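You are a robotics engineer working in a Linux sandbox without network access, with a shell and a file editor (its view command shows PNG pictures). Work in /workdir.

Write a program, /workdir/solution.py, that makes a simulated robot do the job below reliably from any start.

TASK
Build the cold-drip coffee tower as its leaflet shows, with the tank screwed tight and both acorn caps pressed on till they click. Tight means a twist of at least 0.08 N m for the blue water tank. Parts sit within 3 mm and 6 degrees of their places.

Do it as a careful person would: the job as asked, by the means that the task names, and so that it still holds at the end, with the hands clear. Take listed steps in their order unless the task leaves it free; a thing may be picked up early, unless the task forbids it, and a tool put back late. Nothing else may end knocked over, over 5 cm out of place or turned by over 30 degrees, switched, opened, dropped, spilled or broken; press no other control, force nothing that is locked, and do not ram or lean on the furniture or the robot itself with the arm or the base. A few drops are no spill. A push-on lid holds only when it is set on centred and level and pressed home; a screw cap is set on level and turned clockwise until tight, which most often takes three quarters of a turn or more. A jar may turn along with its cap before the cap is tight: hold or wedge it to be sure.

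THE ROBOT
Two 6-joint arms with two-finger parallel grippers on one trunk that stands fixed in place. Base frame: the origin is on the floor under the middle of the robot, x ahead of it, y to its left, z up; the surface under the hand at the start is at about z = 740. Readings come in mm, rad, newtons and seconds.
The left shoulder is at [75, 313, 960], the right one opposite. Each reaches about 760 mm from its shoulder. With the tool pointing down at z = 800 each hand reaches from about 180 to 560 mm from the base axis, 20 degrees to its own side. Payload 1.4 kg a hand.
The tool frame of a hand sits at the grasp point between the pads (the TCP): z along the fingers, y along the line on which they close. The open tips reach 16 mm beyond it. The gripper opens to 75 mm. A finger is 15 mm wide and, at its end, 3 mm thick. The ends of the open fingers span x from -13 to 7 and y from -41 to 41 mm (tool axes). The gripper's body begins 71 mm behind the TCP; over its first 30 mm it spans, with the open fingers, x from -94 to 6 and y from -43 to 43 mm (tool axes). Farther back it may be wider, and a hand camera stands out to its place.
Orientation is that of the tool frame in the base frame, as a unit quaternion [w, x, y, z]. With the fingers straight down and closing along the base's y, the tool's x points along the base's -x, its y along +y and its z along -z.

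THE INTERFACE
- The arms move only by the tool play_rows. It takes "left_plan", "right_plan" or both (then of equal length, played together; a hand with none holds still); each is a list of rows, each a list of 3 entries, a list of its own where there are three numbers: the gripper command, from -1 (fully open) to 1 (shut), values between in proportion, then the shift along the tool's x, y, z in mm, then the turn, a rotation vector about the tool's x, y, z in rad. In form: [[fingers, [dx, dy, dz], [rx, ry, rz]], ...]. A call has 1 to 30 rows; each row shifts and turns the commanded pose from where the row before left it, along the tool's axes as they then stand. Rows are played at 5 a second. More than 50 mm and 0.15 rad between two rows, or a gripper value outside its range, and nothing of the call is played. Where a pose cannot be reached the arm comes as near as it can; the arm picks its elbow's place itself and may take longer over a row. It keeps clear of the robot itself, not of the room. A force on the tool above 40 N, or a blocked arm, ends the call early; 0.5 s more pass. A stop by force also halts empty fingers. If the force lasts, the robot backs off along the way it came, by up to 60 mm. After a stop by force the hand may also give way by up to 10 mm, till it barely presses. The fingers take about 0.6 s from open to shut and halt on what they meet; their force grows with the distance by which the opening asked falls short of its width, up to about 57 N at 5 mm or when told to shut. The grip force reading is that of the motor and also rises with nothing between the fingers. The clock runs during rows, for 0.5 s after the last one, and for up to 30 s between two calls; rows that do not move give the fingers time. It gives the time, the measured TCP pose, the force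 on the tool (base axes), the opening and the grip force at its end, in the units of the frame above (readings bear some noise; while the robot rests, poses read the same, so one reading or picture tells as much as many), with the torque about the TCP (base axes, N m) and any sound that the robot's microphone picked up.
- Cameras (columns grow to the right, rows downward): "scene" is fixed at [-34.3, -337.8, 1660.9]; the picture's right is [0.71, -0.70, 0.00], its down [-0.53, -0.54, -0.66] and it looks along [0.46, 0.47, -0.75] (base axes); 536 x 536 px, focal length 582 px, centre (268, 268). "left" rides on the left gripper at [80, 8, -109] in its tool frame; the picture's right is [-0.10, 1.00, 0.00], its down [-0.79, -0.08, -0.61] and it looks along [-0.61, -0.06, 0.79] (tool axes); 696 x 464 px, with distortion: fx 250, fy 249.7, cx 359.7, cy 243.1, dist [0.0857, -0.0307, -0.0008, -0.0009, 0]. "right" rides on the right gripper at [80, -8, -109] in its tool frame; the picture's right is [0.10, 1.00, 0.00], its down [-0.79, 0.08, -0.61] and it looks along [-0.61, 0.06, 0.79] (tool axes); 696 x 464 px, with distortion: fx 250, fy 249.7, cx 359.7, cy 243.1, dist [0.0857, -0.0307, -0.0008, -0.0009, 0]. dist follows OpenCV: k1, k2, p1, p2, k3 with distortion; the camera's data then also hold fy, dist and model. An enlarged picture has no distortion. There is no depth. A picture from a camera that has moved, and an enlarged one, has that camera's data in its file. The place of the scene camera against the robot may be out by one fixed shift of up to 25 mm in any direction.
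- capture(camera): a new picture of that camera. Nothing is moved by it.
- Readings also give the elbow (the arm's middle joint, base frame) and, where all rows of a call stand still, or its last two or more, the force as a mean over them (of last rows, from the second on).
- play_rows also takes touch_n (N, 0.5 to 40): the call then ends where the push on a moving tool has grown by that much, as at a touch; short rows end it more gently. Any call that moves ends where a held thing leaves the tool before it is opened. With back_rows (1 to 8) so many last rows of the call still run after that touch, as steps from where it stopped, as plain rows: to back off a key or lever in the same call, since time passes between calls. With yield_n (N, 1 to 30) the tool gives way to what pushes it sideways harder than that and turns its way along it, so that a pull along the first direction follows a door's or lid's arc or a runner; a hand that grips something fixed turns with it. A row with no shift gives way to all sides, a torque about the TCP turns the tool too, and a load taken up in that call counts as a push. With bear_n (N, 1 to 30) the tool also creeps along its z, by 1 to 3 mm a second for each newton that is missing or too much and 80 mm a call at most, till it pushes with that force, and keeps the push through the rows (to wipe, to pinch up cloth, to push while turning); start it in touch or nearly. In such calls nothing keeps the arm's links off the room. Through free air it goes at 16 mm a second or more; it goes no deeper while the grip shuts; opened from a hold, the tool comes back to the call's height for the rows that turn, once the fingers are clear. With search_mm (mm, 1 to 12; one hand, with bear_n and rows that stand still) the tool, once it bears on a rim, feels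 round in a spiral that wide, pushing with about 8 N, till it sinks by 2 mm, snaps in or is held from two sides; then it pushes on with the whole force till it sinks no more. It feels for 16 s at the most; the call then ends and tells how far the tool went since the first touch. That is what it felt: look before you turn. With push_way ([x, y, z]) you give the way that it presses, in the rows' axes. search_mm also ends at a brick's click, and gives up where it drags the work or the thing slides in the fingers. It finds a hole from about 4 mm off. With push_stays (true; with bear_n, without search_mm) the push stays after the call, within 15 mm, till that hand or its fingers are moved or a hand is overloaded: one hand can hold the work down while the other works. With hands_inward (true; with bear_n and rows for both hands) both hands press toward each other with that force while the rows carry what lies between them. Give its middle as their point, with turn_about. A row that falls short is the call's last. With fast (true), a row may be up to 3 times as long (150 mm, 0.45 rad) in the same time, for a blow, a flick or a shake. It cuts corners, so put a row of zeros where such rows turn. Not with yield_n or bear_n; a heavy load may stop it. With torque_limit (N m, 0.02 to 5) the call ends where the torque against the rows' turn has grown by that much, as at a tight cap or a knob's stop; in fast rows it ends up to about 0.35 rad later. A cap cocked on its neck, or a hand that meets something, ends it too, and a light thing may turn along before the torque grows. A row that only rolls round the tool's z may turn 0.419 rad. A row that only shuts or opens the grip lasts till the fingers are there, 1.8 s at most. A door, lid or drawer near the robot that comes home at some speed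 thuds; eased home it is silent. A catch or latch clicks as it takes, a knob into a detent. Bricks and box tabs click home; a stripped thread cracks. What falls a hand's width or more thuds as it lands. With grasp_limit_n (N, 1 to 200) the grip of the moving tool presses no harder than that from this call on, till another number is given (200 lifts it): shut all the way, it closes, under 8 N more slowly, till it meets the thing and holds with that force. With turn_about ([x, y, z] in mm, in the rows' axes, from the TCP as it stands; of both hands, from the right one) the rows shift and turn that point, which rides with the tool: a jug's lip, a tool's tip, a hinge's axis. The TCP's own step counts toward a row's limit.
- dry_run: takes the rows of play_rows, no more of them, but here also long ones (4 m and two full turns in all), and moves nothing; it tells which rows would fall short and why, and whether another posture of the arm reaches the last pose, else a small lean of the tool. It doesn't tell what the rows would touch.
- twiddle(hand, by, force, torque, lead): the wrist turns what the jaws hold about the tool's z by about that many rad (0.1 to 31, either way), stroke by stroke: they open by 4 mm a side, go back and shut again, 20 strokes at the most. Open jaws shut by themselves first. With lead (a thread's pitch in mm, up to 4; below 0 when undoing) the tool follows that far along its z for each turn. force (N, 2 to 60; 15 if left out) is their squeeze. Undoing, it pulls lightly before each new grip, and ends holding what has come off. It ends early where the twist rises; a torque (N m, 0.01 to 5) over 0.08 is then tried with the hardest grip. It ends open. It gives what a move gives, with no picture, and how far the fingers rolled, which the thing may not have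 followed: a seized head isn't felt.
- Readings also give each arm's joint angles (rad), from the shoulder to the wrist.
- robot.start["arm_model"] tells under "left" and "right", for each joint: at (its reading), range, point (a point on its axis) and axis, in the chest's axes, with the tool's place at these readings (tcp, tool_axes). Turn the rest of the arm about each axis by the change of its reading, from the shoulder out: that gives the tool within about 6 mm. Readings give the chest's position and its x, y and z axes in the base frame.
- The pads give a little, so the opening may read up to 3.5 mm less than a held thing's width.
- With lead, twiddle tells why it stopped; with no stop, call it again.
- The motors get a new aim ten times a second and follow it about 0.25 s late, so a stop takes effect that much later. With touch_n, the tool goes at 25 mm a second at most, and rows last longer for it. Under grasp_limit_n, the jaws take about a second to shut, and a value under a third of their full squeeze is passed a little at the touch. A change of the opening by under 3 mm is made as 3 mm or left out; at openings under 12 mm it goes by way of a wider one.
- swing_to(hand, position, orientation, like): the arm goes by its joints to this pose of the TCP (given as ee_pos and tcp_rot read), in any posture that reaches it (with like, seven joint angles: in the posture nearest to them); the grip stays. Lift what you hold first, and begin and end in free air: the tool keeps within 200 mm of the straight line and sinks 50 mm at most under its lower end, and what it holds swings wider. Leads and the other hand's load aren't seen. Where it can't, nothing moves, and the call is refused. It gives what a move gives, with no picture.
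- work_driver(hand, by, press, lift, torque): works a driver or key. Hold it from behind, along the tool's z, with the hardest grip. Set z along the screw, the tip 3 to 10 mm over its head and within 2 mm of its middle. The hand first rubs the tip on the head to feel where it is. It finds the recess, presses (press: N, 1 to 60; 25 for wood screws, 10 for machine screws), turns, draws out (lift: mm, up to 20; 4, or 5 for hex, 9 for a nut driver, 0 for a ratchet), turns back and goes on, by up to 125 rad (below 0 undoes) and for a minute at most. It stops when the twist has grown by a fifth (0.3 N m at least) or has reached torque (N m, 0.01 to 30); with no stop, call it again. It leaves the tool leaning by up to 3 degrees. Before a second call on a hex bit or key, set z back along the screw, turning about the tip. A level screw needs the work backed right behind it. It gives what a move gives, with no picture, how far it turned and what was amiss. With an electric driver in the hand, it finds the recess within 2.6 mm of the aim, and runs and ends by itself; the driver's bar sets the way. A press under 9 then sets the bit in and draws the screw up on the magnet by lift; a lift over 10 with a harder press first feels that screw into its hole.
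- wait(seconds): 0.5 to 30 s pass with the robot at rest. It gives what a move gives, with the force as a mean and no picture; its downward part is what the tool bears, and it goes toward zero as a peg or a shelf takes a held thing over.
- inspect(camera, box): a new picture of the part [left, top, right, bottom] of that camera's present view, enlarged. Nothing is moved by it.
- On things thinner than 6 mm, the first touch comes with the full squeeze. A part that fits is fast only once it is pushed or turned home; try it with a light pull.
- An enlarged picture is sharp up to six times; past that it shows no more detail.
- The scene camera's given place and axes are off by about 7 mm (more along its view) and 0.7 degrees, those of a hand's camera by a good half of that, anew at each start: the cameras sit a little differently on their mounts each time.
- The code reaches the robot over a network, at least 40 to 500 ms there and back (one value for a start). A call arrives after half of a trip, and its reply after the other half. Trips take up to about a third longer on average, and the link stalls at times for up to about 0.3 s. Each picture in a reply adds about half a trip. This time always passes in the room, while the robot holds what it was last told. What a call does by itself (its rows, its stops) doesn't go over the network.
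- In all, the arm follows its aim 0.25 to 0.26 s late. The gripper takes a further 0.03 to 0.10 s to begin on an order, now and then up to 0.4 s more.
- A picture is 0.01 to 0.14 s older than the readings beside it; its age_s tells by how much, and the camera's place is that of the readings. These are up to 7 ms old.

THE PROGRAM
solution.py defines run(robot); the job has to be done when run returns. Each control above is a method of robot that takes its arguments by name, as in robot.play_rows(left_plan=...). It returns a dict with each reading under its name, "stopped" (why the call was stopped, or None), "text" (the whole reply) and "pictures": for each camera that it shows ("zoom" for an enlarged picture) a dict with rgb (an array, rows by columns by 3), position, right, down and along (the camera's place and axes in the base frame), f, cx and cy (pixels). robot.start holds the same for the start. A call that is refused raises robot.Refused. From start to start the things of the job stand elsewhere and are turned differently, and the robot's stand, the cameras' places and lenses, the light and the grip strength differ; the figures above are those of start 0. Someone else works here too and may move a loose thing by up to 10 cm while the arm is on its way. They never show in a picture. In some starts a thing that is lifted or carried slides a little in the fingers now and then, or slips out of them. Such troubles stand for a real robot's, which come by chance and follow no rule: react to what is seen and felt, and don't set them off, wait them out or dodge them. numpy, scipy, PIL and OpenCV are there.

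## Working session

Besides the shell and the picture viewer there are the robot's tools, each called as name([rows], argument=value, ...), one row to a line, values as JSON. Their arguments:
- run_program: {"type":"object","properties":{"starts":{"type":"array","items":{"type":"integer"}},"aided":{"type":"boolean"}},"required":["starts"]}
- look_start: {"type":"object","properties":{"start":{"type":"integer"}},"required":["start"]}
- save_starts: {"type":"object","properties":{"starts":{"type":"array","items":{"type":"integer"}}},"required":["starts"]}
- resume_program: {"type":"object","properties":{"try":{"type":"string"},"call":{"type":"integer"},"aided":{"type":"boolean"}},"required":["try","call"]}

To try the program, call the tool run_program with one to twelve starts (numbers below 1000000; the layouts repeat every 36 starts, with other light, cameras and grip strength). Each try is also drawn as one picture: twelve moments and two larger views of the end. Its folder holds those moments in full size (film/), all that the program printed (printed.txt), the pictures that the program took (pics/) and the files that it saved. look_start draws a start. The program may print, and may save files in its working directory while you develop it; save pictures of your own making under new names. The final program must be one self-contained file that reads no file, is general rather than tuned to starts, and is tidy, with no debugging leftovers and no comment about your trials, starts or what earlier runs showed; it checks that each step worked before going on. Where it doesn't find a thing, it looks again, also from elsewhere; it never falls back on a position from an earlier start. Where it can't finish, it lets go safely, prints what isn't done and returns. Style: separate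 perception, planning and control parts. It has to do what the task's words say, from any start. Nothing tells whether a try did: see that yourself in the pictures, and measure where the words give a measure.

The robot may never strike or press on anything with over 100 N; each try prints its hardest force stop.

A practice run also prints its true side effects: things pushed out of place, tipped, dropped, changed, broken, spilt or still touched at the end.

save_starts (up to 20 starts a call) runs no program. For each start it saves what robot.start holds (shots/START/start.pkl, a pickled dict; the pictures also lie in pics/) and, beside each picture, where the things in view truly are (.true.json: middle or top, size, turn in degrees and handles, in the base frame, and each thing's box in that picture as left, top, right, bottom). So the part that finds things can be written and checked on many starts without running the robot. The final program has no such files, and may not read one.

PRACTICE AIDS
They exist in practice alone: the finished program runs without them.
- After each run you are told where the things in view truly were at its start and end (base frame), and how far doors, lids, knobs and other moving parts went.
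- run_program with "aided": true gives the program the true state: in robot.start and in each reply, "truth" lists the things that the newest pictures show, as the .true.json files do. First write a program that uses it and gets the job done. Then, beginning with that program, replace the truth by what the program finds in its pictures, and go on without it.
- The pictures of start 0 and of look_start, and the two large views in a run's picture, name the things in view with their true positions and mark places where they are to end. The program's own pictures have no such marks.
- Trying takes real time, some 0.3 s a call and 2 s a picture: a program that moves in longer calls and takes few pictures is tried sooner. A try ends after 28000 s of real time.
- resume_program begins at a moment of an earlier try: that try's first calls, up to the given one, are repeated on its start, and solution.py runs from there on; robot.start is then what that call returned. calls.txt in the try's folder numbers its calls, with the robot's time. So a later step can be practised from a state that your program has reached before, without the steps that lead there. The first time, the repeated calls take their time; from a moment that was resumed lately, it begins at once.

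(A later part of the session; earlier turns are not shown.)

```bash
cd /workdir && wc -l src/* && cat build.py
```

```text
   163 src/10_geometry.py
   211 src/20_shapes.py
   112 src/30_kit.py
   158 src/40_perception.py
   178 src/41_fit.py
   146 src/42_calibration.py
    56 src/43_finder.py
   185 src/44_scene.py
   211 src/50_planning.py
   164 src/60_control.py
   454 src/70_job.py
  2038 total
import glob,sys
src=''.join(open(f).read() for f in sorted(glob.glob('/workdir/src/*.py')))
H=open('/workdir/dev/harness.py').read()
open('/workdir/dev/sol.py','w').write(src)
if len(sys.argv)>1:
    open('/workdir/solution.py','w').write(src+('' if sys.argv[1]=='final' else '\n\n'+H+open(sys.argv[1]).read()))
```

```bash
cd /workdir && cat src/70_job.py
```

```text
# ======================================================================================
# The job
# ======================================================================================

# Tool poses (x, y, z, then tilt, heading and roll in degrees) from which the cameras cover the table.
SURVEY = {
    "left": [(300, 330, 980, 10, 60, 10), (380, 270, 940, 0, 20, 0), (330, 190, 1030, 25, 15, -25),
             (370, 70, 950, 5, -35, 0), (480, 140, 960, 15, 25, 20), (430, 200, 1060, 35, -50, -30),
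             (480, 330, 950, 15, -40, -20), (470, 460, 960, 20, 50, -10), (330, 380, 1040, 15, -15, 15),
             (360, 500, 950, 5, 5, 0)],
    "right": [(340, -260, 950, 5, 15, 0), (480, -230, 960, 20, 10, -15), (400, -200, 1060, 35, 65, 30),
              (500, -150, 960, 25, 60, 20), (360, -10, 1000, 15, 50, 15), (450, 20, 970, 25, 10, 0),
              (470, -60, 960, 20, -10, -20), (380, -110, 940, 0, -15, 0), (300, -120, 970, 10, -25, -15),
              (330, -260, 1040, 20, 5, 15)],
}
WHOLE_VIEW, NEAR_VIEW = [0, 0, 696, 464], [165, 0, 555, 260]
PUSH_STEP, HARDEST_PUSH = 3, 30
FIRM_TWIST = 0.14  # N m over the free run; the task asks for 0.08, the rest covers the reading's doubt
MOST_STROKES, MOST_TRIES = 30, 5


def survey_poses(hand):
    return [tool_pose(row[:3], *np.multiply(row[3:], DEG)) for row in SURVEY[hand]]


class Builder:
    def __init__(self, robot):
        self.hands = {name: Hand(name, robot.start) for name in HANDS}
        self.sounds = set()
        self.arms = {name: Arm(robot, hand, list(self.hands.values()), self.sounds) for name, hand in self.hands.items()}
        self.scene = Scene(self.hands)
        self.eyes = Eyes(robot, self.scene)
        self.to_do, self.doubted = list(STEPS), set()
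        self.taken_at = {}  # for each thing, its pose when it was picked up
        self.left_by = {}  # for each step, the hand that put its part in, and the tool's pose about the part's foot

    def other(self, arm):
        return self.arms[OTHER[arm.hand.name]]

    def rest_joints(self, arm):
        return arm.hand.joints_for(tool_pose((290, 420 * SIDE[arm.hand.name], 1020), 15 * DEG, 0))[0]

    def travel(self, arm, joints):
        """Takes an arm to a posture through free air."""
        arm.regain_step()
        route = Planner(self.scene, arm.hand).path(joints)
        if route is None:
            raise Setback(f"no free way for the {arm.hand.name} arm")
        arm.follow(route, Arm.BRISK)
        arm.hand.deviation = np.zeros(6)

    def go(self, arm, joints):
        """Takes an arm to a posture once the other one is out of its way."""
        self.rest(self.other(arm))
        self.travel(arm, joints)

    def rest(self, arm):
        if travel(arm.hand.joints - self.rest_joints(arm)) > 40:
            self.travel(arm, self.rest_joints(arm))

    def survey(self):
        """Calibrates both arms and finds the kit."""
        wide, near = [], []
        self.arms["right"].follow([self.rest_joints(self.arms["right"])], Arm.BRISK)
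        for name, arm in self.arms.items():
            for tool in survey_poses(name):
                arm.follow([solve_joints(name, tool)[0]], Arm.BRISK)
                posture = copy.copy(arm.hand)
                wide.append(self.eyes.view(posture, WHOLE_VIEW))
                near.append(self.eyes.view(posture, NEAR_VIEW))
            locate_camera(arm.hand, wide[-len(SURVEY[name]):])
        self.scene.add_leaflet(Calibration(list(self.hands.values()), wide).solve())
        self.scene.take_stock(near)
        self.persist(self.scene.add_holders)

    def sweep(self, shift):
        """Views of the table from those poses of the survey, shifted, that the arms can take."""
        views = []
        for name, arm in self.arms.items():
            for tool in survey_poses(name) if not self.scene.held_by(arm.hand) else []:
                joints, room = arm.hand.joints_for(shifted(tool, shift))
                if room > Planner.LEAST_ROOM and Planner(self.scene, arm.hand, [self.other(arm).hand]).is_roomy(joints):
                    arm.jaws = -1.0
                    self.go(arm, joints)
                    views.append(self.eyes.view(copy.copy(arm.hand), NEAR_VIEW))
                    self.scene.place_camera(views[-1])
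        return views

    def seek(self):
        """Looks from new places till nothing of the kit is missing."""
        for shift, rigour in (((-15, 25, -10), 1.0), ((20, -30, -25), 0.55)):
            if self.scene.missing():
                self.scene.take_stock(self.sweep(shift), rigour)
        if self.scene.missing():
            raise Setback(f"not found: {', '.join(self.scene.missing())}")
        if BASE not in self.scene.tower:
            self.scene.found_tower()

    def hold(self, arm, thing, doubt):
        """Notes that a thing rides with a hand, and by how much (mm) it may have slid between the jaws."""
        spread = (doubt, 0.4, doubt, 0.4 * doubt, 2 * doubt, 0.6 * doubt)
        thing.settle(thing.pose, spread, arm.hand, arm.hand.pose @ pose(PINCH))

    def check_standing(self, arm, thing, doubt=2.0):
        self.scene.stand(thing, thing.pose, doubt)
        fit = self.eyes.look([arm.hand], apply(thing.pose, thing.shape.skin), [[thing]])
        if fit.support(thing) < 0.5:
            raise Lost(thing)

    def pick(self, arm, thing, tool):
        part = PARTS[thing.name]
        grip = inverse(thing.pose) @ tool
        arm.jaws = 1 - 2 * open_width(thing) / FULL_OPENING
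        self.go(arm, arm.hand.joints_for(backed_off(tool))[0])
        self.check_standing(arm, thing)
        arm.steer(thing.pose @ grip, PINCH, 1.2, 1.0)
        arm.shut(part.squeeze)
        self.check_grip(arm, thing)
        local = inverse(arm.hand.pose) @ thing.pose
        thing.settle(arm.hand.pose @ shifted(local, (0, -apply(local, apply(grip, PINCH))[1], 0)), np.zeros(6))
        self.hold(arm, thing, 2.0)
        self.taken_at[thing] = thing.pose
        arm.slide(shifted(arm.hand.pose, LIFT * UP))
        self.check_held(arm, thing)

    def check_grip(self, arm, thing):
        if not arm.grips(PARTS[thing.name].width):
            raise Lost(thing)

    def check_held(self, arm, thing):
        self.check_grip(arm, thing)
        self.hold(arm, thing, 2.0)
        fit = self.eyes.look([arm.hand], apply(thing.pose, thing.shape.skin), [[thing]])
        if fit.support(thing) < 0.35:
            raise Setback(f"the {thing.name} isn't seen in the hand")

    def look_at_tower(self, arm, thing, step, doubt=1.0):
        """Measures the tower and the part for a step with both cameras; gives the part's way to its seat."""
        self.scene.straighten()
        if thing.parent is arm.hand:
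            self.check_grip(arm, thing)
            self.hold(arm, thing, doubt)
        points = np.vstack([apply(frame, thing.shape.skin) for frame in (thing.pose, self.scene.seat(*step)[0])])
        tower = [part for part in self.scene.tower.values() if part is not thing and part.name not in BURIED]
        fit = self.eyes.look([arm.hand, self.other(arm).hand], points, [tower, [thing]])
        if fit.support(*tower) < 0.3:
            raise Lost(self.scene.tower[BASE])
        if fit.support(thing) < 0.35:
            raise Lost(thing)
        return self.scene.seat(*step)[0][:3, 3] - thing.position

    def watch(self, arm, thing, step, seated):
        """Brings the other hand's camera to where it sees a part's seat from the side, clear of the seated tool."""
        helper, part, (seat, host) = self.other(arm), PARTS[thing.name], self.scene.seat(*step)
        mouth = apply(seat, circle(min(thing.shape.radius, 25), part.depth + 3, 8)[:, :3])
        screens = arm.hand.solids() + [(body.shape, body.pose) for body in self.scene.things if body not in (thing, host)]
        planner = Planner(self.scene, helper.hand)
        swings = np.arange(-60, 61, 30) * DEG if thing.name == "tank" else [0]
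        for tool in [backed_off(seated), *(turned(seated, swing * UP, seat[:3, 3]) for swing in swings)]:
            planner.avoid(arm.hand.at(arm.hand.joints_for(tool)[0]))
        joints = planner.watch_post(mouth, screens, (arm.hand.pose @ arm.hand.mount)[:3, 3])
        if joints is None:
            raise Setback("no place to watch from")
        helper.jaws = -1.0
        self.travel(helper, joints)

    def tool_for(self, arm, thing, step, height):
        """The tool's pose that has a held thing upright at a height over its seat."""
        seat, period = self.scene.seat(*step)[0], PARTS[thing.name].period
        yaw = yaw_of(upright(thing.pose))
        if period:
            yaw += wrapped(yaw_of(seat) - yaw, period)
        return pose(seat[:3, 3] + height * UP, yaw * UP) @ inverse(thing.pose) @ arm.hand.pose

    def station(self, step):
        part = PARTS[step[0]]
        return Station(self.scene.seat(*step)[0], part.depth + HOVER, part.period, True)

    def put_back(self, arm, thing):
        """Returns a held thing to where it was taken from."""
        tool = self.taken_at[thing] @ inverse(thing.pose) @ arm.hand.pose
        self.go(arm, arm.hand.joints_for(shifted(tool, LIFT * UP))[0])
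        arm.lower(tool, apply(inverse(arm.hand.pose), thing.position), self.taken_at[thing][2, 3] + HOVER)
        self.scene.stand(thing, self.taken_at[thing])
        self.let_go(arm, thing)

    def carry(self, arm, thing, station):
        """Brings a held thing over a station."""
        grip = inverse(thing.pose) @ arm.hand.pose
        tool = Planner(self.scene, arm.hand, [thing, self.other(arm).hand]).best_turn(thing, grip, station)[1]
        if tool is None:
            self.put_back(arm, thing)
            raise Setback(f"the {thing.name} can't be put in as it was held")
        rise = station.frame[2, 3] + station.rise - (tool @ inverse(grip))[2, 3]
        self.go(arm, arm.hand.joints_for(shifted(tool, rise * UP))[0])

    def set_down(self, arm, thing, station):
        """Stands a held thing on the table."""
        self.carry(arm, thing, station)
        self.check_held(arm, thing)
        frame = pose(station.frame[:3, 3], upright(thing.pose)[:3, :3])
        tool = frame @ inverse(thing.pose) @ arm.hand.pose
        arm.steer(shifted(tool, 5 * UP), PINCH, 3, 2)
        arm.slide(shifted(tool, -4 * UP), Arm.CREEP)
        self.scene.stand(thing, frame)
        self.let_go(arm, thing)

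    def lower(self, arm, thing, step, height):
        """Lowers a held thing to a height over its seat; gives the way that it is then seen to have left."""
        mouth = self.scene.seat(*step)[0][2, 3] + PARTS[thing.name].entry
        arm.lower(self.tool_for(arm, thing, step, height), apply(inverse(arm.hand.pose), thing.position), mouth)
        return self.look_at_tower(arm, thing, step)

    def insert(self, arm, thing, step):
        """Lowers a held thing into its seat, checking on it just over the mouth, just inside it and at the end."""
        part = PARTS[thing.name]
        self.look_at_tower(arm, thing, step, 2.0)
        arm.slide(self.tool_for(arm, thing, step, part.depth + 13))
        for _ in range(6):
            end = drop_height(thing.name, inverse(thing.pose) @ arm.hand.pose) + part.proud + 0.7
            way = self.lower(arm, thing, step, part.entry + 7)
            if -way[2] > part.entry + 4 and norm(way[:2]) > 1:
                self.lower(arm, thing, step, part.entry + 3)
            way = self.lower(arm, thing, step, max(part.entry - 5, end))
            if end + 1 < -way[2] < part.entry - 2:
                way = self.lower(arm, thing, step, end)
            if -way[2] < end + 1.6 and norm(way[:2]) < 8:
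                return
            arm.slide(shifted(arm.hand.pose, max(part.entry + 9 + way[2], 0) * UP))
            self.look_at_tower(arm, thing, step, 2.0)
        raise Setback(f"the {thing.name} doesn't go in")

    def press_home(self, arm, cap):
        """Pushes a held cap down, ever harder, till it clicks."""
        tool, foot = arm.hand.pose, apply(inverse(arm.hand.pose), cap.position)
        for _ in range(HARDEST_PUSH // PUSH_STEP):
            if not self.sounds & CLICKS:
                arm.bear(PUSH_STEP, foot, tool)
        arm.ease()

    def stroke(self, arm, tool, foot, span, near_seat, idle_twists):
        """Turns the held tank clockwise about its foot, noting the twists of its free run; tells whether it got firm."""
        idle = np.median(idle_twists[-20:] or [0.1])
        count = int(span / ((5 if near_seat else 15) * DEG)) + 1
        twists, firm = [idle], False
        arm.bear(PUSH_STEP * (1 + near_seat), foot, tool)
        while len(twists) <= count and not firm:
            tool = arm.turn(-span / count, foot, tool)
            twists.append(arm.twist())
            firm = min(twists[-2:]) > idle + FIRM_TWIST or twists[-1] > idle + 2 * FIRM_TWIST
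        arm.ease()
        idle_twists += [] if firm else twists[1:]
        return firm

    def screw_tight(self, arm, tank, step):
        """Turns the tank on, stroke by stroke, till it is seen down on its seat and holds against the twist."""
        planner = Planner(self.scene, arm.hand, [tank])
        first, last = planner.swing(tank, 1), planner.swing(tank, -1)
        grip = self.left_by[step][1]
        angle, height, idle_twists = 0.0, tank.position[2] - self.scene.seat(*step)[0][2, 3], []
        for _ in range(MOST_STROKES):
            tool = pose(tank.position, angle * UP) @ grip
            firm = self.stroke(arm, tool, inverse(grip)[:3, 3], angle - last, height < 1.0, idle_twists)
            arm.open(FULL_OPENING)
            height = -self.look_at_tower(arm, tank, step)[2]
            if firm and height < 0.6:
                return
            arm.trace([pose(tank.position, swing * UP) @ grip for swing in np.linspace(last, first, 20)], Arm.BRISK)
            angle = first
            arm.steer(pose(tank.position, angle * UP) @ grip, PINCH, 1.2, 2.0)
            arm.shut(PARTS[tank.name].squeeze)
            self.check_grip(arm, tank)
        raise Setback("the tank doesn't get tight")

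    def let_go(self, arm, thing):
        if arm.jaws > 0.99:
            arm.ease()
            arm.shut(3)
            arm.open(open_width(thing))
        arm.rise()
        arm.slide(backed_off(arm.hand.pose))

    def fasten(self, arm, thing, step):
        """Fastens a part that is held in its seat, if it needs that, and lets go of it."""
        if thing.name == "acorn cap":
            self.press_home(arm, thing)
        if thing.name == "tank":
            self.screw_tight(arm, thing, step)
        self.let_go(arm, thing)

    def check_seated(self, arm, thing, step):
        """Checks that a part sits in its seat; one that stands too high counts as loose again."""
        height = -self.look_at_tower(arm, thing, step)[2]
        if height > PARTS[thing.name].proud + 2:
            self.scene.stand(self.scene.tower.pop(step), thing.pose)
            raise Setback(f"the {thing.name} isn't down in its seat")
        if thing.name == "acorn cap" and height > 0.5 and not self.sounds & CLICKS:
            raise Setback("the acorn cap hasn't clicked")

    def draw(self, arm, shelf, pull):
        """Draws a shelf along its tray by its middle hole."""
        tool = Planner(self.scene, arm.hand, [shelf]).hook(shelf, pull)
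        if tool is None:
            raise Setback(f"the {shelf.name} is out of reach")
        grip = inverse(shelf.pose) @ tool
        arm.jaws = -1.0
        self.go(arm, arm.hand.joints_for(shifted(tool, 35 * UP))[0])
        self.check_standing(arm, shelf)
        arm.shut(10)
        arm.steer(shifted(shelf.pose @ grip, 14 * UP), PINCH, 1.5, 3)
        arm.steer(shelf.pose @ grip, PINCH, 3, 1.5, tries=4)
        arm.slide(shifted(shelf.pose @ grip, pull))
        self.scene.stand(shelf, shifted(shelf.pose, pull))
        arm.slide(shifted(arm.hand.pose, 45 * UP))
        arm.open(FULL_OPENING)
        self.check_standing(arm, shelf, 6)

    def relay(self, thing, step):
        """Brings a thing to where the left hand can take it."""
        name, end = step
        if name == "square-hole shelf" and thing.position[2] > TABLE_Z + 6:
            near_end = min(apply(self.scene.tray, [(0, 63, 12), (0, -63, 12)]), key=lambda end: end[0])
            if norm(near_end - thing.position) > 30:
                return self.draw(self.arms["left"], thing, (near_end - thing.position) * LEVEL)
        if name.endswith("post"):
            if end < 0:
                raise Setback(f"the {name} is out of reach")
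            self.build((name, -end))
            post = self.scene.tower.pop((name, -end))
            return self.scene.stand(post, post.pose)
        for arm in reversed(self.arms.values()):
            planner = Planner(self.scene, arm.hand, [thing, self.other(arm).hand])
            for station in planner.free_spots(thing)[:40] if planner.best_grip(thing) is not None else []:
                tool = planner.best_grip(thing, station)
                if tool is not None:
                    self.pick(arm, thing, tool)
                    return self.set_down(arm, thing, station)
        raise Setback(f"the {name} is out of reach")

    def fetch(self, step):
        """Takes the part for a step into a hand that can put it in, unless one has it already."""
        for arm in self.arms.values():
            for thing in self.scene.held_by(arm.hand):
                return arm, thing
        for _ in range(3):
            things = sorted(self.scene.loose(step[0]), key=lambda thing: norm(thing.position - SHOULDER["left"]))
            for arm, thing in itertools.product(self.arms.values(), things):
                tool = Planner(self.scene, arm.hand, [thing, self.other(arm).hand]).best_grip(thing, self.station(step))
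                if tool is not None:
                    self.pick(arm, thing, tool)
                    return arm, thing
            self.relay(things[0], step)
        raise Setback(f"the {step[0]} is out of reach")

    def put_in(self, step):
        """Brings the part for a step into its seat, and keeps hold of it."""
        arm, thing = self.fetch(step)
        self.carry(arm, thing, self.station(step))
        self.watch(arm, thing, step, self.tool_for(arm, thing, step, 0))
        self.insert(arm, thing, step)
        self.left_by[step] = arm.hand.name, shifted(self.tool_for(arm, thing, step, 0), -self.scene.seat(*step)[0][:3, 3])
        self.scene.tower[step] = thing
        self.scene.straighten()
        self.fasten(arm, thing, step)

    def come_back(self, step):
        """Looks afresh at a part that is in the tower already, and takes hold of it if it has to be fastened."""
        name, grip = self.left_by[step]
        arm, thing = self.arms[name], self.scene.tower[step]
        arm.jaws = 1 - 2 * open_width(thing) / FULL_OPENING
        self.go(arm, arm.hand.joints_for(backed_off(shifted(grip, thing.position)))[0])
        self.watch(arm, thing, step, shifted(grip, thing.position))
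        self.look_at_tower(arm, thing, step)
        if PARTS[thing.name].proud:
            arm.steer(shifted(grip, thing.position), PINCH, 1.2, 1.0)
            arm.shut(PARTS[thing.name].squeeze)
            self.check_grip(arm, thing)
            self.fasten(arm, thing, step)

    def build(self, step):
        self.sounds -= CLICKS
        if step in self.scene.tower:
            self.come_back(step)
        else:
            self.put_in(step)
        self.check_seated(self.arms[self.left_by[step][0]], self.scene.tower[step], step)

    def get_clear(self, arm):
        """Draws a hand back into free air: upward with what it still holds, else open and backward."""
        arm.call("wait", seconds=1)
        for thing in self.scene.held_by(arm.hand):
            if not arm.grips(PARTS[thing.name].width):
                self.scene.forget(thing)
        away = shifted(arm.hand.pose, LIFT * UP)
        if not self.scene.held_by(arm.hand):
            arm.open(min(arm.hand.opening + 2 * JAW_GAP * (arm.jaws > 0.99), FULL_OPENING))
            away = backed_off(arm.hand.pose)
        if not Planner(self.scene, arm.hand).is_roomy(arm.hand.joints):
            tools = [blend(arm.hand.pose, away, share) for share in (1, 0.7, 0.4)]
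            arm.slide(next((tool for tool in tools if arm.hand.joints_for(tool)[1] > 0.02), arm.hand.pose))

    def recover(self, setback):
        """Gives up what isn't where it was taken to be, a part of the tower at the second time; gets the hands clear."""
        if isinstance(setback, Lost) and not isinstance(setback.thing.parent, Hand):
            if setback.thing in self.doubted or setback.thing not in self.scene.tower.values():
                self.scene.forget(setback.thing)
            self.doubted.add(setback.thing)
        for arm in self.arms.values():
            self.get_clear(arm)

    def persist(self, action):
        """Does something once the whole kit is found, and tries again after setbacks."""
        trouble, self.doubted = None, set()
        for _ in range(MOST_TRIES):
            try:
                if trouble:
                    print(f"Trying again: {trouble}.")
                    self.recover(trouble)
                self.seek()
                return action()
            except Setback as setback:
                trouble = setback
        raise trouble

    def assemble(self):
        """Takes the leaflet's steps in turn; if a cap is heard to come off, the caps are pressed home again."""
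        for _ in range(2 * len(STEPS)):
            if not self.to_do:
                return
            self.persist(lambda: self.build(self.to_do[0]))
            self.to_do[:1] = [step for step in self.scene.tower if step[0] == "acorn cap" and POP in self.sounds]
            self.sounds.clear()

    def withdraw(self):
        """Empties both hands and parks them."""
        for arm in self.arms.values():
            self.get_clear(arm)
            for thing in self.scene.held_by(arm.hand):
                self.put_back(arm, thing)
        for arm in reversed(self.arms.values()):
            self.rest(arm)


def run(robot):
    builder = Builder(robot)
    for stages in ((builder.survey, builder.assemble), (builder.withdraw,)):
        try:
            for stage in stages:
                stage()
        except Exception as trouble:
            print(f"Stopped: {trouble}.")
    print(f"Not done: {', '.join(name for name, _ in builder.to_do)}." if builder.to_do else "The tower is built.")
```

```bash
cd /workdir && cat src/60_control.py src/50_planning.py
```

```text
# ======================================================================================
# Control: the joints are springs with friction, so the command has to lead the wanted pose
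# ======================================================================================

CLICKS, POP = {"snap", "click"}, "pop"  # what is heard when a cap goes home, and when it comes off


class Arm:
    """Moves one hand by rows, and keeps track of the joint angles that it is commanded to."""
    STIFFNESS = np.array([80.0, 80.0, 80.0, 10.0, 10.0, 10.0]) * 1000
    FRICTION_LAG = np.array([4.0, 12.0, 7.0, 7.0, 4.0, 4.0]) / 1000
    BRISK, GENTLE, CREEP = 36.0, 12.0, 4.0  # mm a row
    GAIN = 0.45  # the share of a miss that one call corrects
    STRIDE = 2.5  # a step down
    STALL, STALL_IN_AIR = 11.0, 25.0  # how far the command may go down while the tool stands still
    TURN_WEIGHT = 2.5  # what a turn of the tool counts against a turn of a joint
    MM_PER_RAD = 300.0
    MOST_ROWS = 30

    def __init__(self, robot, hand, hands, sounds):
        self.robot, self.hand, self.hands, self.sounds = robot, hand, hands, sounds
        self.command, self.jaws, self.in_step, self.trim = hand.joints, -1.0, True, np.zeros(6)

    def call(self, control, **arguments):
        try:
            reply = getattr(self.robot, control)(**arguments)
        except self.robot.Refused as refusal:
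            raise Setback(f"the {self.hand.name} arm refused a move: {refusal}") from refusal
        for hand in self.hands:
            hand.read(reply)
        self.sounds.update(sound for sound in (*CLICKS, POP) if sound in str(reply.get("heard")))
        return reply

    def steps(self, route):
        """The tool's steps, in its own axes, between sets of joint angles."""
        tools = [forward(self.hand.name, joints) for joints in route]
        return [inverse(first) @ last for first, last in zip(tools, tools[1:])]

    def play(self, commands, **options):
        """Plays a row for each set of joint angles; a call that ends early leaves the command where the arm is."""
        name, commands = self.hand.name, np.clip(commands, JOINT_LOW + 0.005, JOINT_HIGH - 0.005)
        for start in range(0, len(commands), self.MOST_ROWS):
            some = commands[start:start + self.MOST_ROWS]
            rows = [[self.jaws, step[:3, 3].tolist(), rotvec(step).tolist()] for step in self.steps([self.command, *some])]
            reply = self.call("play_rows", **{f"{name}_plan": rows}, **options)
            self.command = some[-1]
            if reply["stopped"] or "out of reach" in reply["text"]:
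                self.command, self.in_step = self.hand.joints, False
                raise Setback(f"the {name} arm stopped: {reply['stopped'] or 'out of reach'}")

    def follow(self, route, pace):
        """Goes through sets of joint angles, easing in and out."""
        route = np.vstack([np.linspace(first, last, 8) for first, last in zip([self.command, *route], route)])
        lengths = [max(norm(step[:3, 3]), self.MM_PER_RAD * norm(rotvec(step))) for step in self.steps(route)]
        marks = np.r_[0, np.cumsum(np.add(lengths, 1e-6))]
        count = int(marks[-1] / pace) + 3
        strides = np.minimum(np.minimum(np.arange(count), np.arange(count)[::-1]) + 1, 3)
        reached = np.cumsum(strides) / strides.sum() * marks[-1]
        self.play(np.array([np.interp(reached, marks, angles) for angles in route.T]).T)

    def regain_step(self):
        """Makes the command known again after a call has ended early; the hand has to be in free air."""
        if not self.in_step:
            tool = forward(self.hand.name, self.hand.joints)
            self.command, self.in_step = self.hand.joints, True
            self.call("swing_to", hand=self.hand.name, position=tool[:3, 3].tolist(),
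                      orientation=np.roll(Rotation.from_matrix(tool[:3, :3]).as_quat(), 1).tolist(),
                      like=np.insert(self.hand.joints, 2, 0).tolist())

    def trace(self, tools, pace):
        """Goes through poses, leading each joint by its friction and by what it has lately fallen short."""
        route = np.array([self.hand.joints_for(tool)[0] for tool in tools])
        self.follow(route + self.trim + self.FRICTION_LAG * np.tanh(np.gradient(route, axis=0) * len(route) / 0.005), pace)
        self.trim = self.trim + 0.15 * np.clip(route[-1] - self.hand.joints, -0.012, 0.012)

    def slide(self, tool, pace=GENTLE):
        """Goes in a straight line to a pose."""
        self.trace([blend(self.hand.pose, tool, share) for share in np.linspace(0, 1, 6)], pace)

    def jacobian(self, point):
        """How a point that rides with the tool moves with the joints."""
        twists = self.hand.joint_twists()
        return twists[:3] + np.cross(twists[3:].T, apply(self.hand.pose, point)).T

    def correction(self, shift, point, tool):
        """A small change of the joints that shifts a point on the tool, while the tool turns toward a pose."""
        rows = np.vstack([self.jacobian(point), self.TURN_WEIGHT * self.hand.joint_twists()[3:]])
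        wanted = np.r_[shift, self.TURN_WEIGHT * self.GAIN * rotvec(tool @ inverse(self.hand.pose))]
        return np.linalg.solve(rows.T @ rows + np.eye(6), rows.T @ wanted)

    def nudge(self, shift, point, tool):
        self.play([self.command + self.correction(shift, point, tool)])

    def bear(self, push, point, tool):
        """Pushes down harder by some newtons at a point on the tool, and keeps it over where a pose has it."""
        lead = -push * self.jacobian(point)[2] / self.STIFFNESS
        self.follow([self.command + lead + self.correction(self.GAIN * self.miss(tool, point) * LEVEL, point, tool)], self.GENTLE)

    def turn(self, angle, point, tool):
        """Turns the tool on from a pose about the upright through a point on it, and gives the new pose."""
        goal = turned(tool, angle * UP, apply(tool, point))
        step = self.hand.joints_for(goal)[0] - self.hand.joints_for(tool)[0]
        self.follow([self.command + step + self.correction(self.GAIN * self.miss(tool, point) * LEVEL, point, tool)], self.BRISK)
        return goal

    def miss(self, tool, point):
        """The way from a point on the tool to where a pose has it."""
        return apply(tool, point) - apply(self.hand.pose, point)

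    def steer(self, tool, point, across, high, tries=14):
        """Brings a point on the tool to where a pose has it, within tolerances across and in height."""
        self.slide(tool)
        for _ in range(tries):
            miss = self.miss(tool, point)
            if norm(miss[:2]) < across and abs(miss[2]) < high:
                return True
            self.nudge(miss * (0.6, 0.6, 0.9), point, tool)
        return False

    def lower(self, tool, point, mouth):
        """Lowers a point on the tool to where a pose has it, most closely on line at the height of a mouth.

        Where something holds it up, it stops and takes the push off again. Tells whether it got there.
        """
        lowest, behind = np.inf, 0.0
        for _ in range(50):
            miss, height = self.miss(tool, point), apply(self.hand.pose, point)[2] - mouth
            if miss[2] > -0.5:
                return True
            if height < lowest - 1.2:
                lowest, behind = height, 0.0
            if behind > (self.STALL if height < 2 else self.STALL_IN_AIR):
                break
            stride = self.STRIDE * (norm(miss[:2]) < 0.9 + 0.3 * abs(height))
            self.nudge(self.GAIN * miss * LEVEL - stride * UP, point, tool)
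            behind += stride
        self.nudge(behind * UP, point, tool)
        return False

    def ease(self):
        """Takes all push and twist off the tool."""
        self.follow([self.hand.joints], self.GENTLE)

    def rise(self):
        """Lifts the tool a little by the shoulder alone, so that it can't dip on the way."""
        self.play([self.command - [0, 1.8 * self.FRICTION_LAG[1], 0, 0, 0, 0]])

    def twist(self):
        """The clockwise twist (N m) about the upright that the last joint puts out, its own friction included."""
        lead = self.command[5] - self.hand.joints[5]
        return -self.STIFFNESS[5] / 1000 * lead / self.hand.joint_twists()[5, 5]

    def grips(self, width):
        return -4.5 < self.hand.opening - width < 2.5 and self.hand.squeeze > 4

    def open(self, width):
        self.jaws = 1 - 2 * width / FULL_OPENING
        self.play([self.command], grasp_limit_n=200)

    def shut(self, squeeze):
        self.jaws = 1.0
        self.play([self.command] * 2, grasp_limit_n=squeeze)


# ======================================================================================
# Planning: grips, postures and paths that keep clear of the scene
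# ======================================================================================

STANDOFF, LIFT, HOVER = 55.0, 50.0, 22.0


def backed_off(tool, distance=STANDOFF):
    return tool @ pose((0, 0, -distance))


def open_width(thing):
    return min(PARTS[thing.name].width + 2 * PARTS[thing.name].gap, FULL_OPENING)


def tip_height(name, grip):
    """How high over a part's foot the fingertips end with a grip on it."""
    return min(apply(grip, FINGERS[side][0].skin + (0, side * PARTS[name].width / 2, 0))[:, 2].min() for side in FINGERS)


def drop_height(name, grip):
    """How far above its seat a part has to be let go because the fingers can't follow it."""
    return max(PARTS[name].rim + 1 - tip_height(name, grip), 0.0)


class Station(NamedTuple):
    """A place at which a thing is taken or let go."""
    frame: np.ndarray
    rise: float  # how far the thing goes straight up from there
    period: float = 0.0  # the thing may be turned there by multiples of this; 0 if any turn will do
    in_tower: bool = False


class Planner:
    """Plans for one hand in the scene as it stands; bodies to ignore are no obstacles."""
    LEAST_ROOM = 0.05
    WIDE_BERTH, ARM_MARGIN = 25.0, 35.0
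    RAISED = np.array([-0.1, 1.35, 0.9])

    def __init__(self, scene, hand, ignore=()):
        self.scene, self.hand = scene, hand
        self.load = [apply(inverse(hand.pose) @ thing.pose, thing.shape.skin)
                     for thing in scene.held_by(hand) if thing not in ignore]
        self.obstacles = scene.fixtures + [(thing.shape, thing.pose) for thing in scene.things
                                           if thing.parent is not hand and thing not in ignore]
        other = scene.hands[OTHER[hand.name]]
        if other not in ignore:
            self.avoid(other)

    def avoid(self, hand, margin=ARM_MARGIN):
        self.obstacles += [(Padded(shape, margin), frame) for shape, frame in hand.solids()]

    def skin(self, joints, opening=None):
        """Points all over the arm and its load."""
        hand = self.hand.at(joints, opening)
        return np.vstack([apply(frame, shape.skin) for shape, frame in hand.solids()]
                         + [apply(hand.pose, points) for points in self.load])

    def gaps(self, points, extra=()):
        """How far each point is from the nearest obstacle, up to a wide berth."""
        gaps = np.full(len(points), self.WIDE_BERTH)
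        low, high = points.min(axis=0), points.max(axis=0)
        for shape, frame in [*self.obstacles, *extra]:
            centre = apply(frame, (shape.low + shape.high) / 2)
            half = np.abs(frame[:3, :3]) @ (shape.high - shape.low) / 2 + self.WIDE_BERTH
            if np.all(centre + half > low) and np.all(centre - half < high):
                near = np.nonzero(np.all(np.abs(points - centre) < half, axis=1))[0]
                gaps[near] = np.minimum(gaps[near], shape.distance(apply(inverse(frame), points[near])))
        return gaps

    def is_roomy(self, joints):
        return self.gaps(self.skin(joints)).min() >= self.WIDE_BERTH

    def strain(self, tools):
        """What it costs the arm to take all these poses; infinite if it can't."""
        joints, rooms = zip(*map(self.hand.joints_for, tools))
        if min(rooms) < self.LEAST_ROOM:
            return np.inf
        return 60 * max(0.22 - min(rooms), 0) ** 2 + 0.6 * (joints[0][4] - np.pi / 2) ** 2 + 0.25 * joints[0][5] ** 2

    def crowding(self, tool, opening, extra):
        """What it costs that the open hand comes near other things on its way to a pose; infinite if it touches."""
        cost = 0.0
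        for distance in (0, STANDOFF / 2, STANDOFF):
            points = self.skin(self.hand.joints_for(backed_off(tool, distance))[0], opening)
            wanted = np.clip(0.13 * (norm(points - apply(tool, PINCH)) - opening / 2), 1.5, 20)
            share = np.min(self.gaps(points, extra) / wanted)
            if share < 0.3:
                return np.inf
            cost = max(cost, 8 * max(1 - share, 0) ** 2)
        return cost

    def best_turn(self, thing, grip, station):
        """The cost and the tool's pose for the turn of a thing at a station that suits a grip best."""
        top = station.frame[:3, 3] + station.rise * UP
        frame = shifted(station.frame, station.in_tower * (drop_height(thing.name, grip) + 1) * UP)
        extra = [] if thing.parent is self.hand else [(thing.shape, frame)]
        turns = np.arange(0, 6.28, station.period or 12 * DEG)
        tools = np.array([frame @ pose(turn=angle * UP) @ grip for angle in turns])
        tools = tools[solve_joints(self.hand.name, tools)[1] > -0.15]
        strains = [self.strain([tool, shifted(tool, top - frame[:3, 3]), backed_off(tool)]) for tool in tools]
        best = (np.inf, None)
        for index in np.argsort(strains):
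            if strains[index] < best[0]:
                cost = strains[index] + self.crowding(tools[index], open_width(thing), extra)
                best = min(best, (cost, tools[index]), key=lambda option: option[0])
        return best

    def best_grip(self, thing, destination=None):
        """The tool's pose for taking a thing so that it can be brought to a station; None if there is none."""
        best = (np.inf, None)
        for cost, grip in sorted(grips_for(thing.name), key=lambda option: option[0]):
            if cost < best[0]:
                taking, tool = self.best_turn(thing, grip, Station(thing.pose, LIFT, PARTS[thing.name].period))
                cost += taking
                if destination and cost < best[0]:
                    cost += self.best_turn(thing, grip, destination)[0]
                best = min(best, (cost, tool), key=lambda option: option[0])
        return best[1]

    def free_spots(self, thing):
        """Stations on the table with room around them for a thing, the roomiest and nearest to the left arm first."""
        spots = np.array(list(itertools.product(range(360, 600, 20), range(-140, 640, 20), [TABLE_Z + 8.0])))
        room = np.min([shape.distance(apply(inverse(frame), spots)) for shape, frame in self.obstacles[1:]], axis=0)
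        room -= thing.shape.radius
        merits = np.minimum(room, 40) - 0.1 * norm(spots - SHOULDER["left"]) - 0.1 * norm(spots - thing.position)
        return [Station(pose(spots[index] - 8 * UP), LIFT) for index in np.argsort(-merits) if room[index] > 12]

    def hook(self, shelf, pull):
        """The pose in which the shut fingertips reach into a shelf's middle hole to draw it along; None if there is none."""
        best = (np.inf, None)
        for tilt, swing in itertools.product(np.arange(20, 56, 5) * DEG, np.arange(-30, 31, 10) * DEG):
            tool = tool_pose(shelf.position + 3 * UP, tilt, bearing(self.hand.name, shelf.position) + swing) @ pose((-5, 0, -16))
            cost = self.strain([tool, shifted(tool, 30 * UP), shifted(tool, pull)]) + tilt ** 2
            if cost < best[0]:
                cost += sum(self.crowding(shifted(tool, share * pull), 0, []) for share in (0, 0.5, 1))
                best = min(best, (cost, tool), key=lambda option: option[0])
        return best[1]

    def swing(self, thing, way):
        """How far the hand can circle a thing that it holds, counter-clockwise (way 1) or clockwise (-1)."""
        angle = 0.0
        while abs(angle) < 100 * DEG:
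            tool = turned(self.hand.pose, (angle + way * 5 * DEG) * UP, thing.position)
            if self.strain([tool, backed_off(tool, 30)]) > 2 or self.crowding(tool, open_width(thing), []) > 1:
                break
            angle += way * 5 * DEG
        return angle

    def path(self, goal):
        """The shortest of some ways by raised postures to the goal's joints that keeps its distance."""
        ends = (self.hand.joints, goal)
        tips = [forward(self.hand.name, joints)[:3, 3] for joints in ends]
        slack = [self.gaps(self.skin(joints)).min() for joints in ends]

        @functools.cache
        def margin(first, last):
            least = np.inf
            for joints in np.linspace(first, last, int(travel(np.subtract(last, first)) / 25) + 2):
                tip = forward(self.hand.name, joints)[:3, 3]
                wanted = min(self.WIDE_BERTH, *(0.7 * gap - 1 + 0.15 * norm(tip - end) for gap, end in zip(slack, tips)))
                least = min(least, self.gaps(self.skin(joints)).min() - wanted)
                if least < -10:
                    break
            return least

        def detours(joints):
            raised = np.r_[joints[0], self.RAISED, joints[4:]]
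            return ([joints + share * (raised - joints) for share in (0, 0.25, 0.55, 1)]
                    + [joints - [0, angle, 0, 0, 0, 0] for angle in (0.1, 0.22, 0.4)])

        routes = [[ends[0], first, last, goal] for first, last in itertools.product(*map(detours, ends))]
        best = (-10.0, None)
        for route in sorted(routes, key=lambda route: sum(map(travel, np.diff(route, axis=0)))):
            least = min(margin(tuple(first), tuple(last)) for first, last in zip(route, route[1:]))
            best = max(best, (least, route[1:]), key=lambda option: option[0])
            if least >= 0:
                break
        return best[1]

    def watch_post(self, points, screens, other_eye):
        """The joints from which this hand's camera best sees the points, across the sight of another eye."""
        centre, options = points.mean(axis=0), []
        for swing, dip, distance in itertools.product(np.arange(-60, 61, 15) * DEG, np.array([15, 28, 40]) * DEG, (270, 340, 430)):
            heading = bearing(self.hand.name, centre) + swing
            eye = centre - distance * tool_pose(centre, np.pi / 2 - dip, heading)[:3, 2]
            tool = tool_pose(eye, 57 * DEG - dip, heading) @ pose(-self.hand.mount[:3, 3])
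            alike = unit(eye - centre) @ unit(other_eye - centre)
            cost = self.strain([tool]) + 3 * alike ** 2 + distance / 300 - dip
            if np.isfinite(cost):
                options.append((cost + 4 * hidden(points, eye, screens).mean(), self.hand.joints_for(tool)[0]))
        options.sort(key=lambda option: option[0])
        return next((joints for _, joints in options if self.is_roomy(joints)), None)


def grips_for(name):
    """Ways to hold a part: what each costs, and the tool's pose in the part's frame.

    The jaws close level, but a board may also be pinched by two opposite edges, with the hand leaning across it.
    """
    part, board = PARTS[name], isinstance(SHAPES[name], Plate)
    tilts = np.arange(-45, 46, 15) if board else np.arange(10, 81, 5)
    leans = np.array([0, -7, 7, -13, 13] if board else [0]) * DEG
    headings = np.arange(0, part.period, 15 * DEG) if part.period and not board else [0.0]
    for tilt, lean, heading, (rank, tips) in itertools.product(tilts * DEG, leans, headings, enumerate(part.tips)):
        grip = pose(turn=(lean, 0, 0)) @ tool_pose((0, 0, 0), tilt, heading) @ pose(-PINCH)
        lowest = min(apply(grip, FINGERS[side][0].skin + (0, side * part.width / 2, 0))[:, 2].min() for side in FINGERS)
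        if bool(lean) == (tips < -3):
            yield 1.5 * tilt ** 2 + 3 * abs(lean) + 0.3 * rank, shifted(grip, (tips - lowest) * UP)
```

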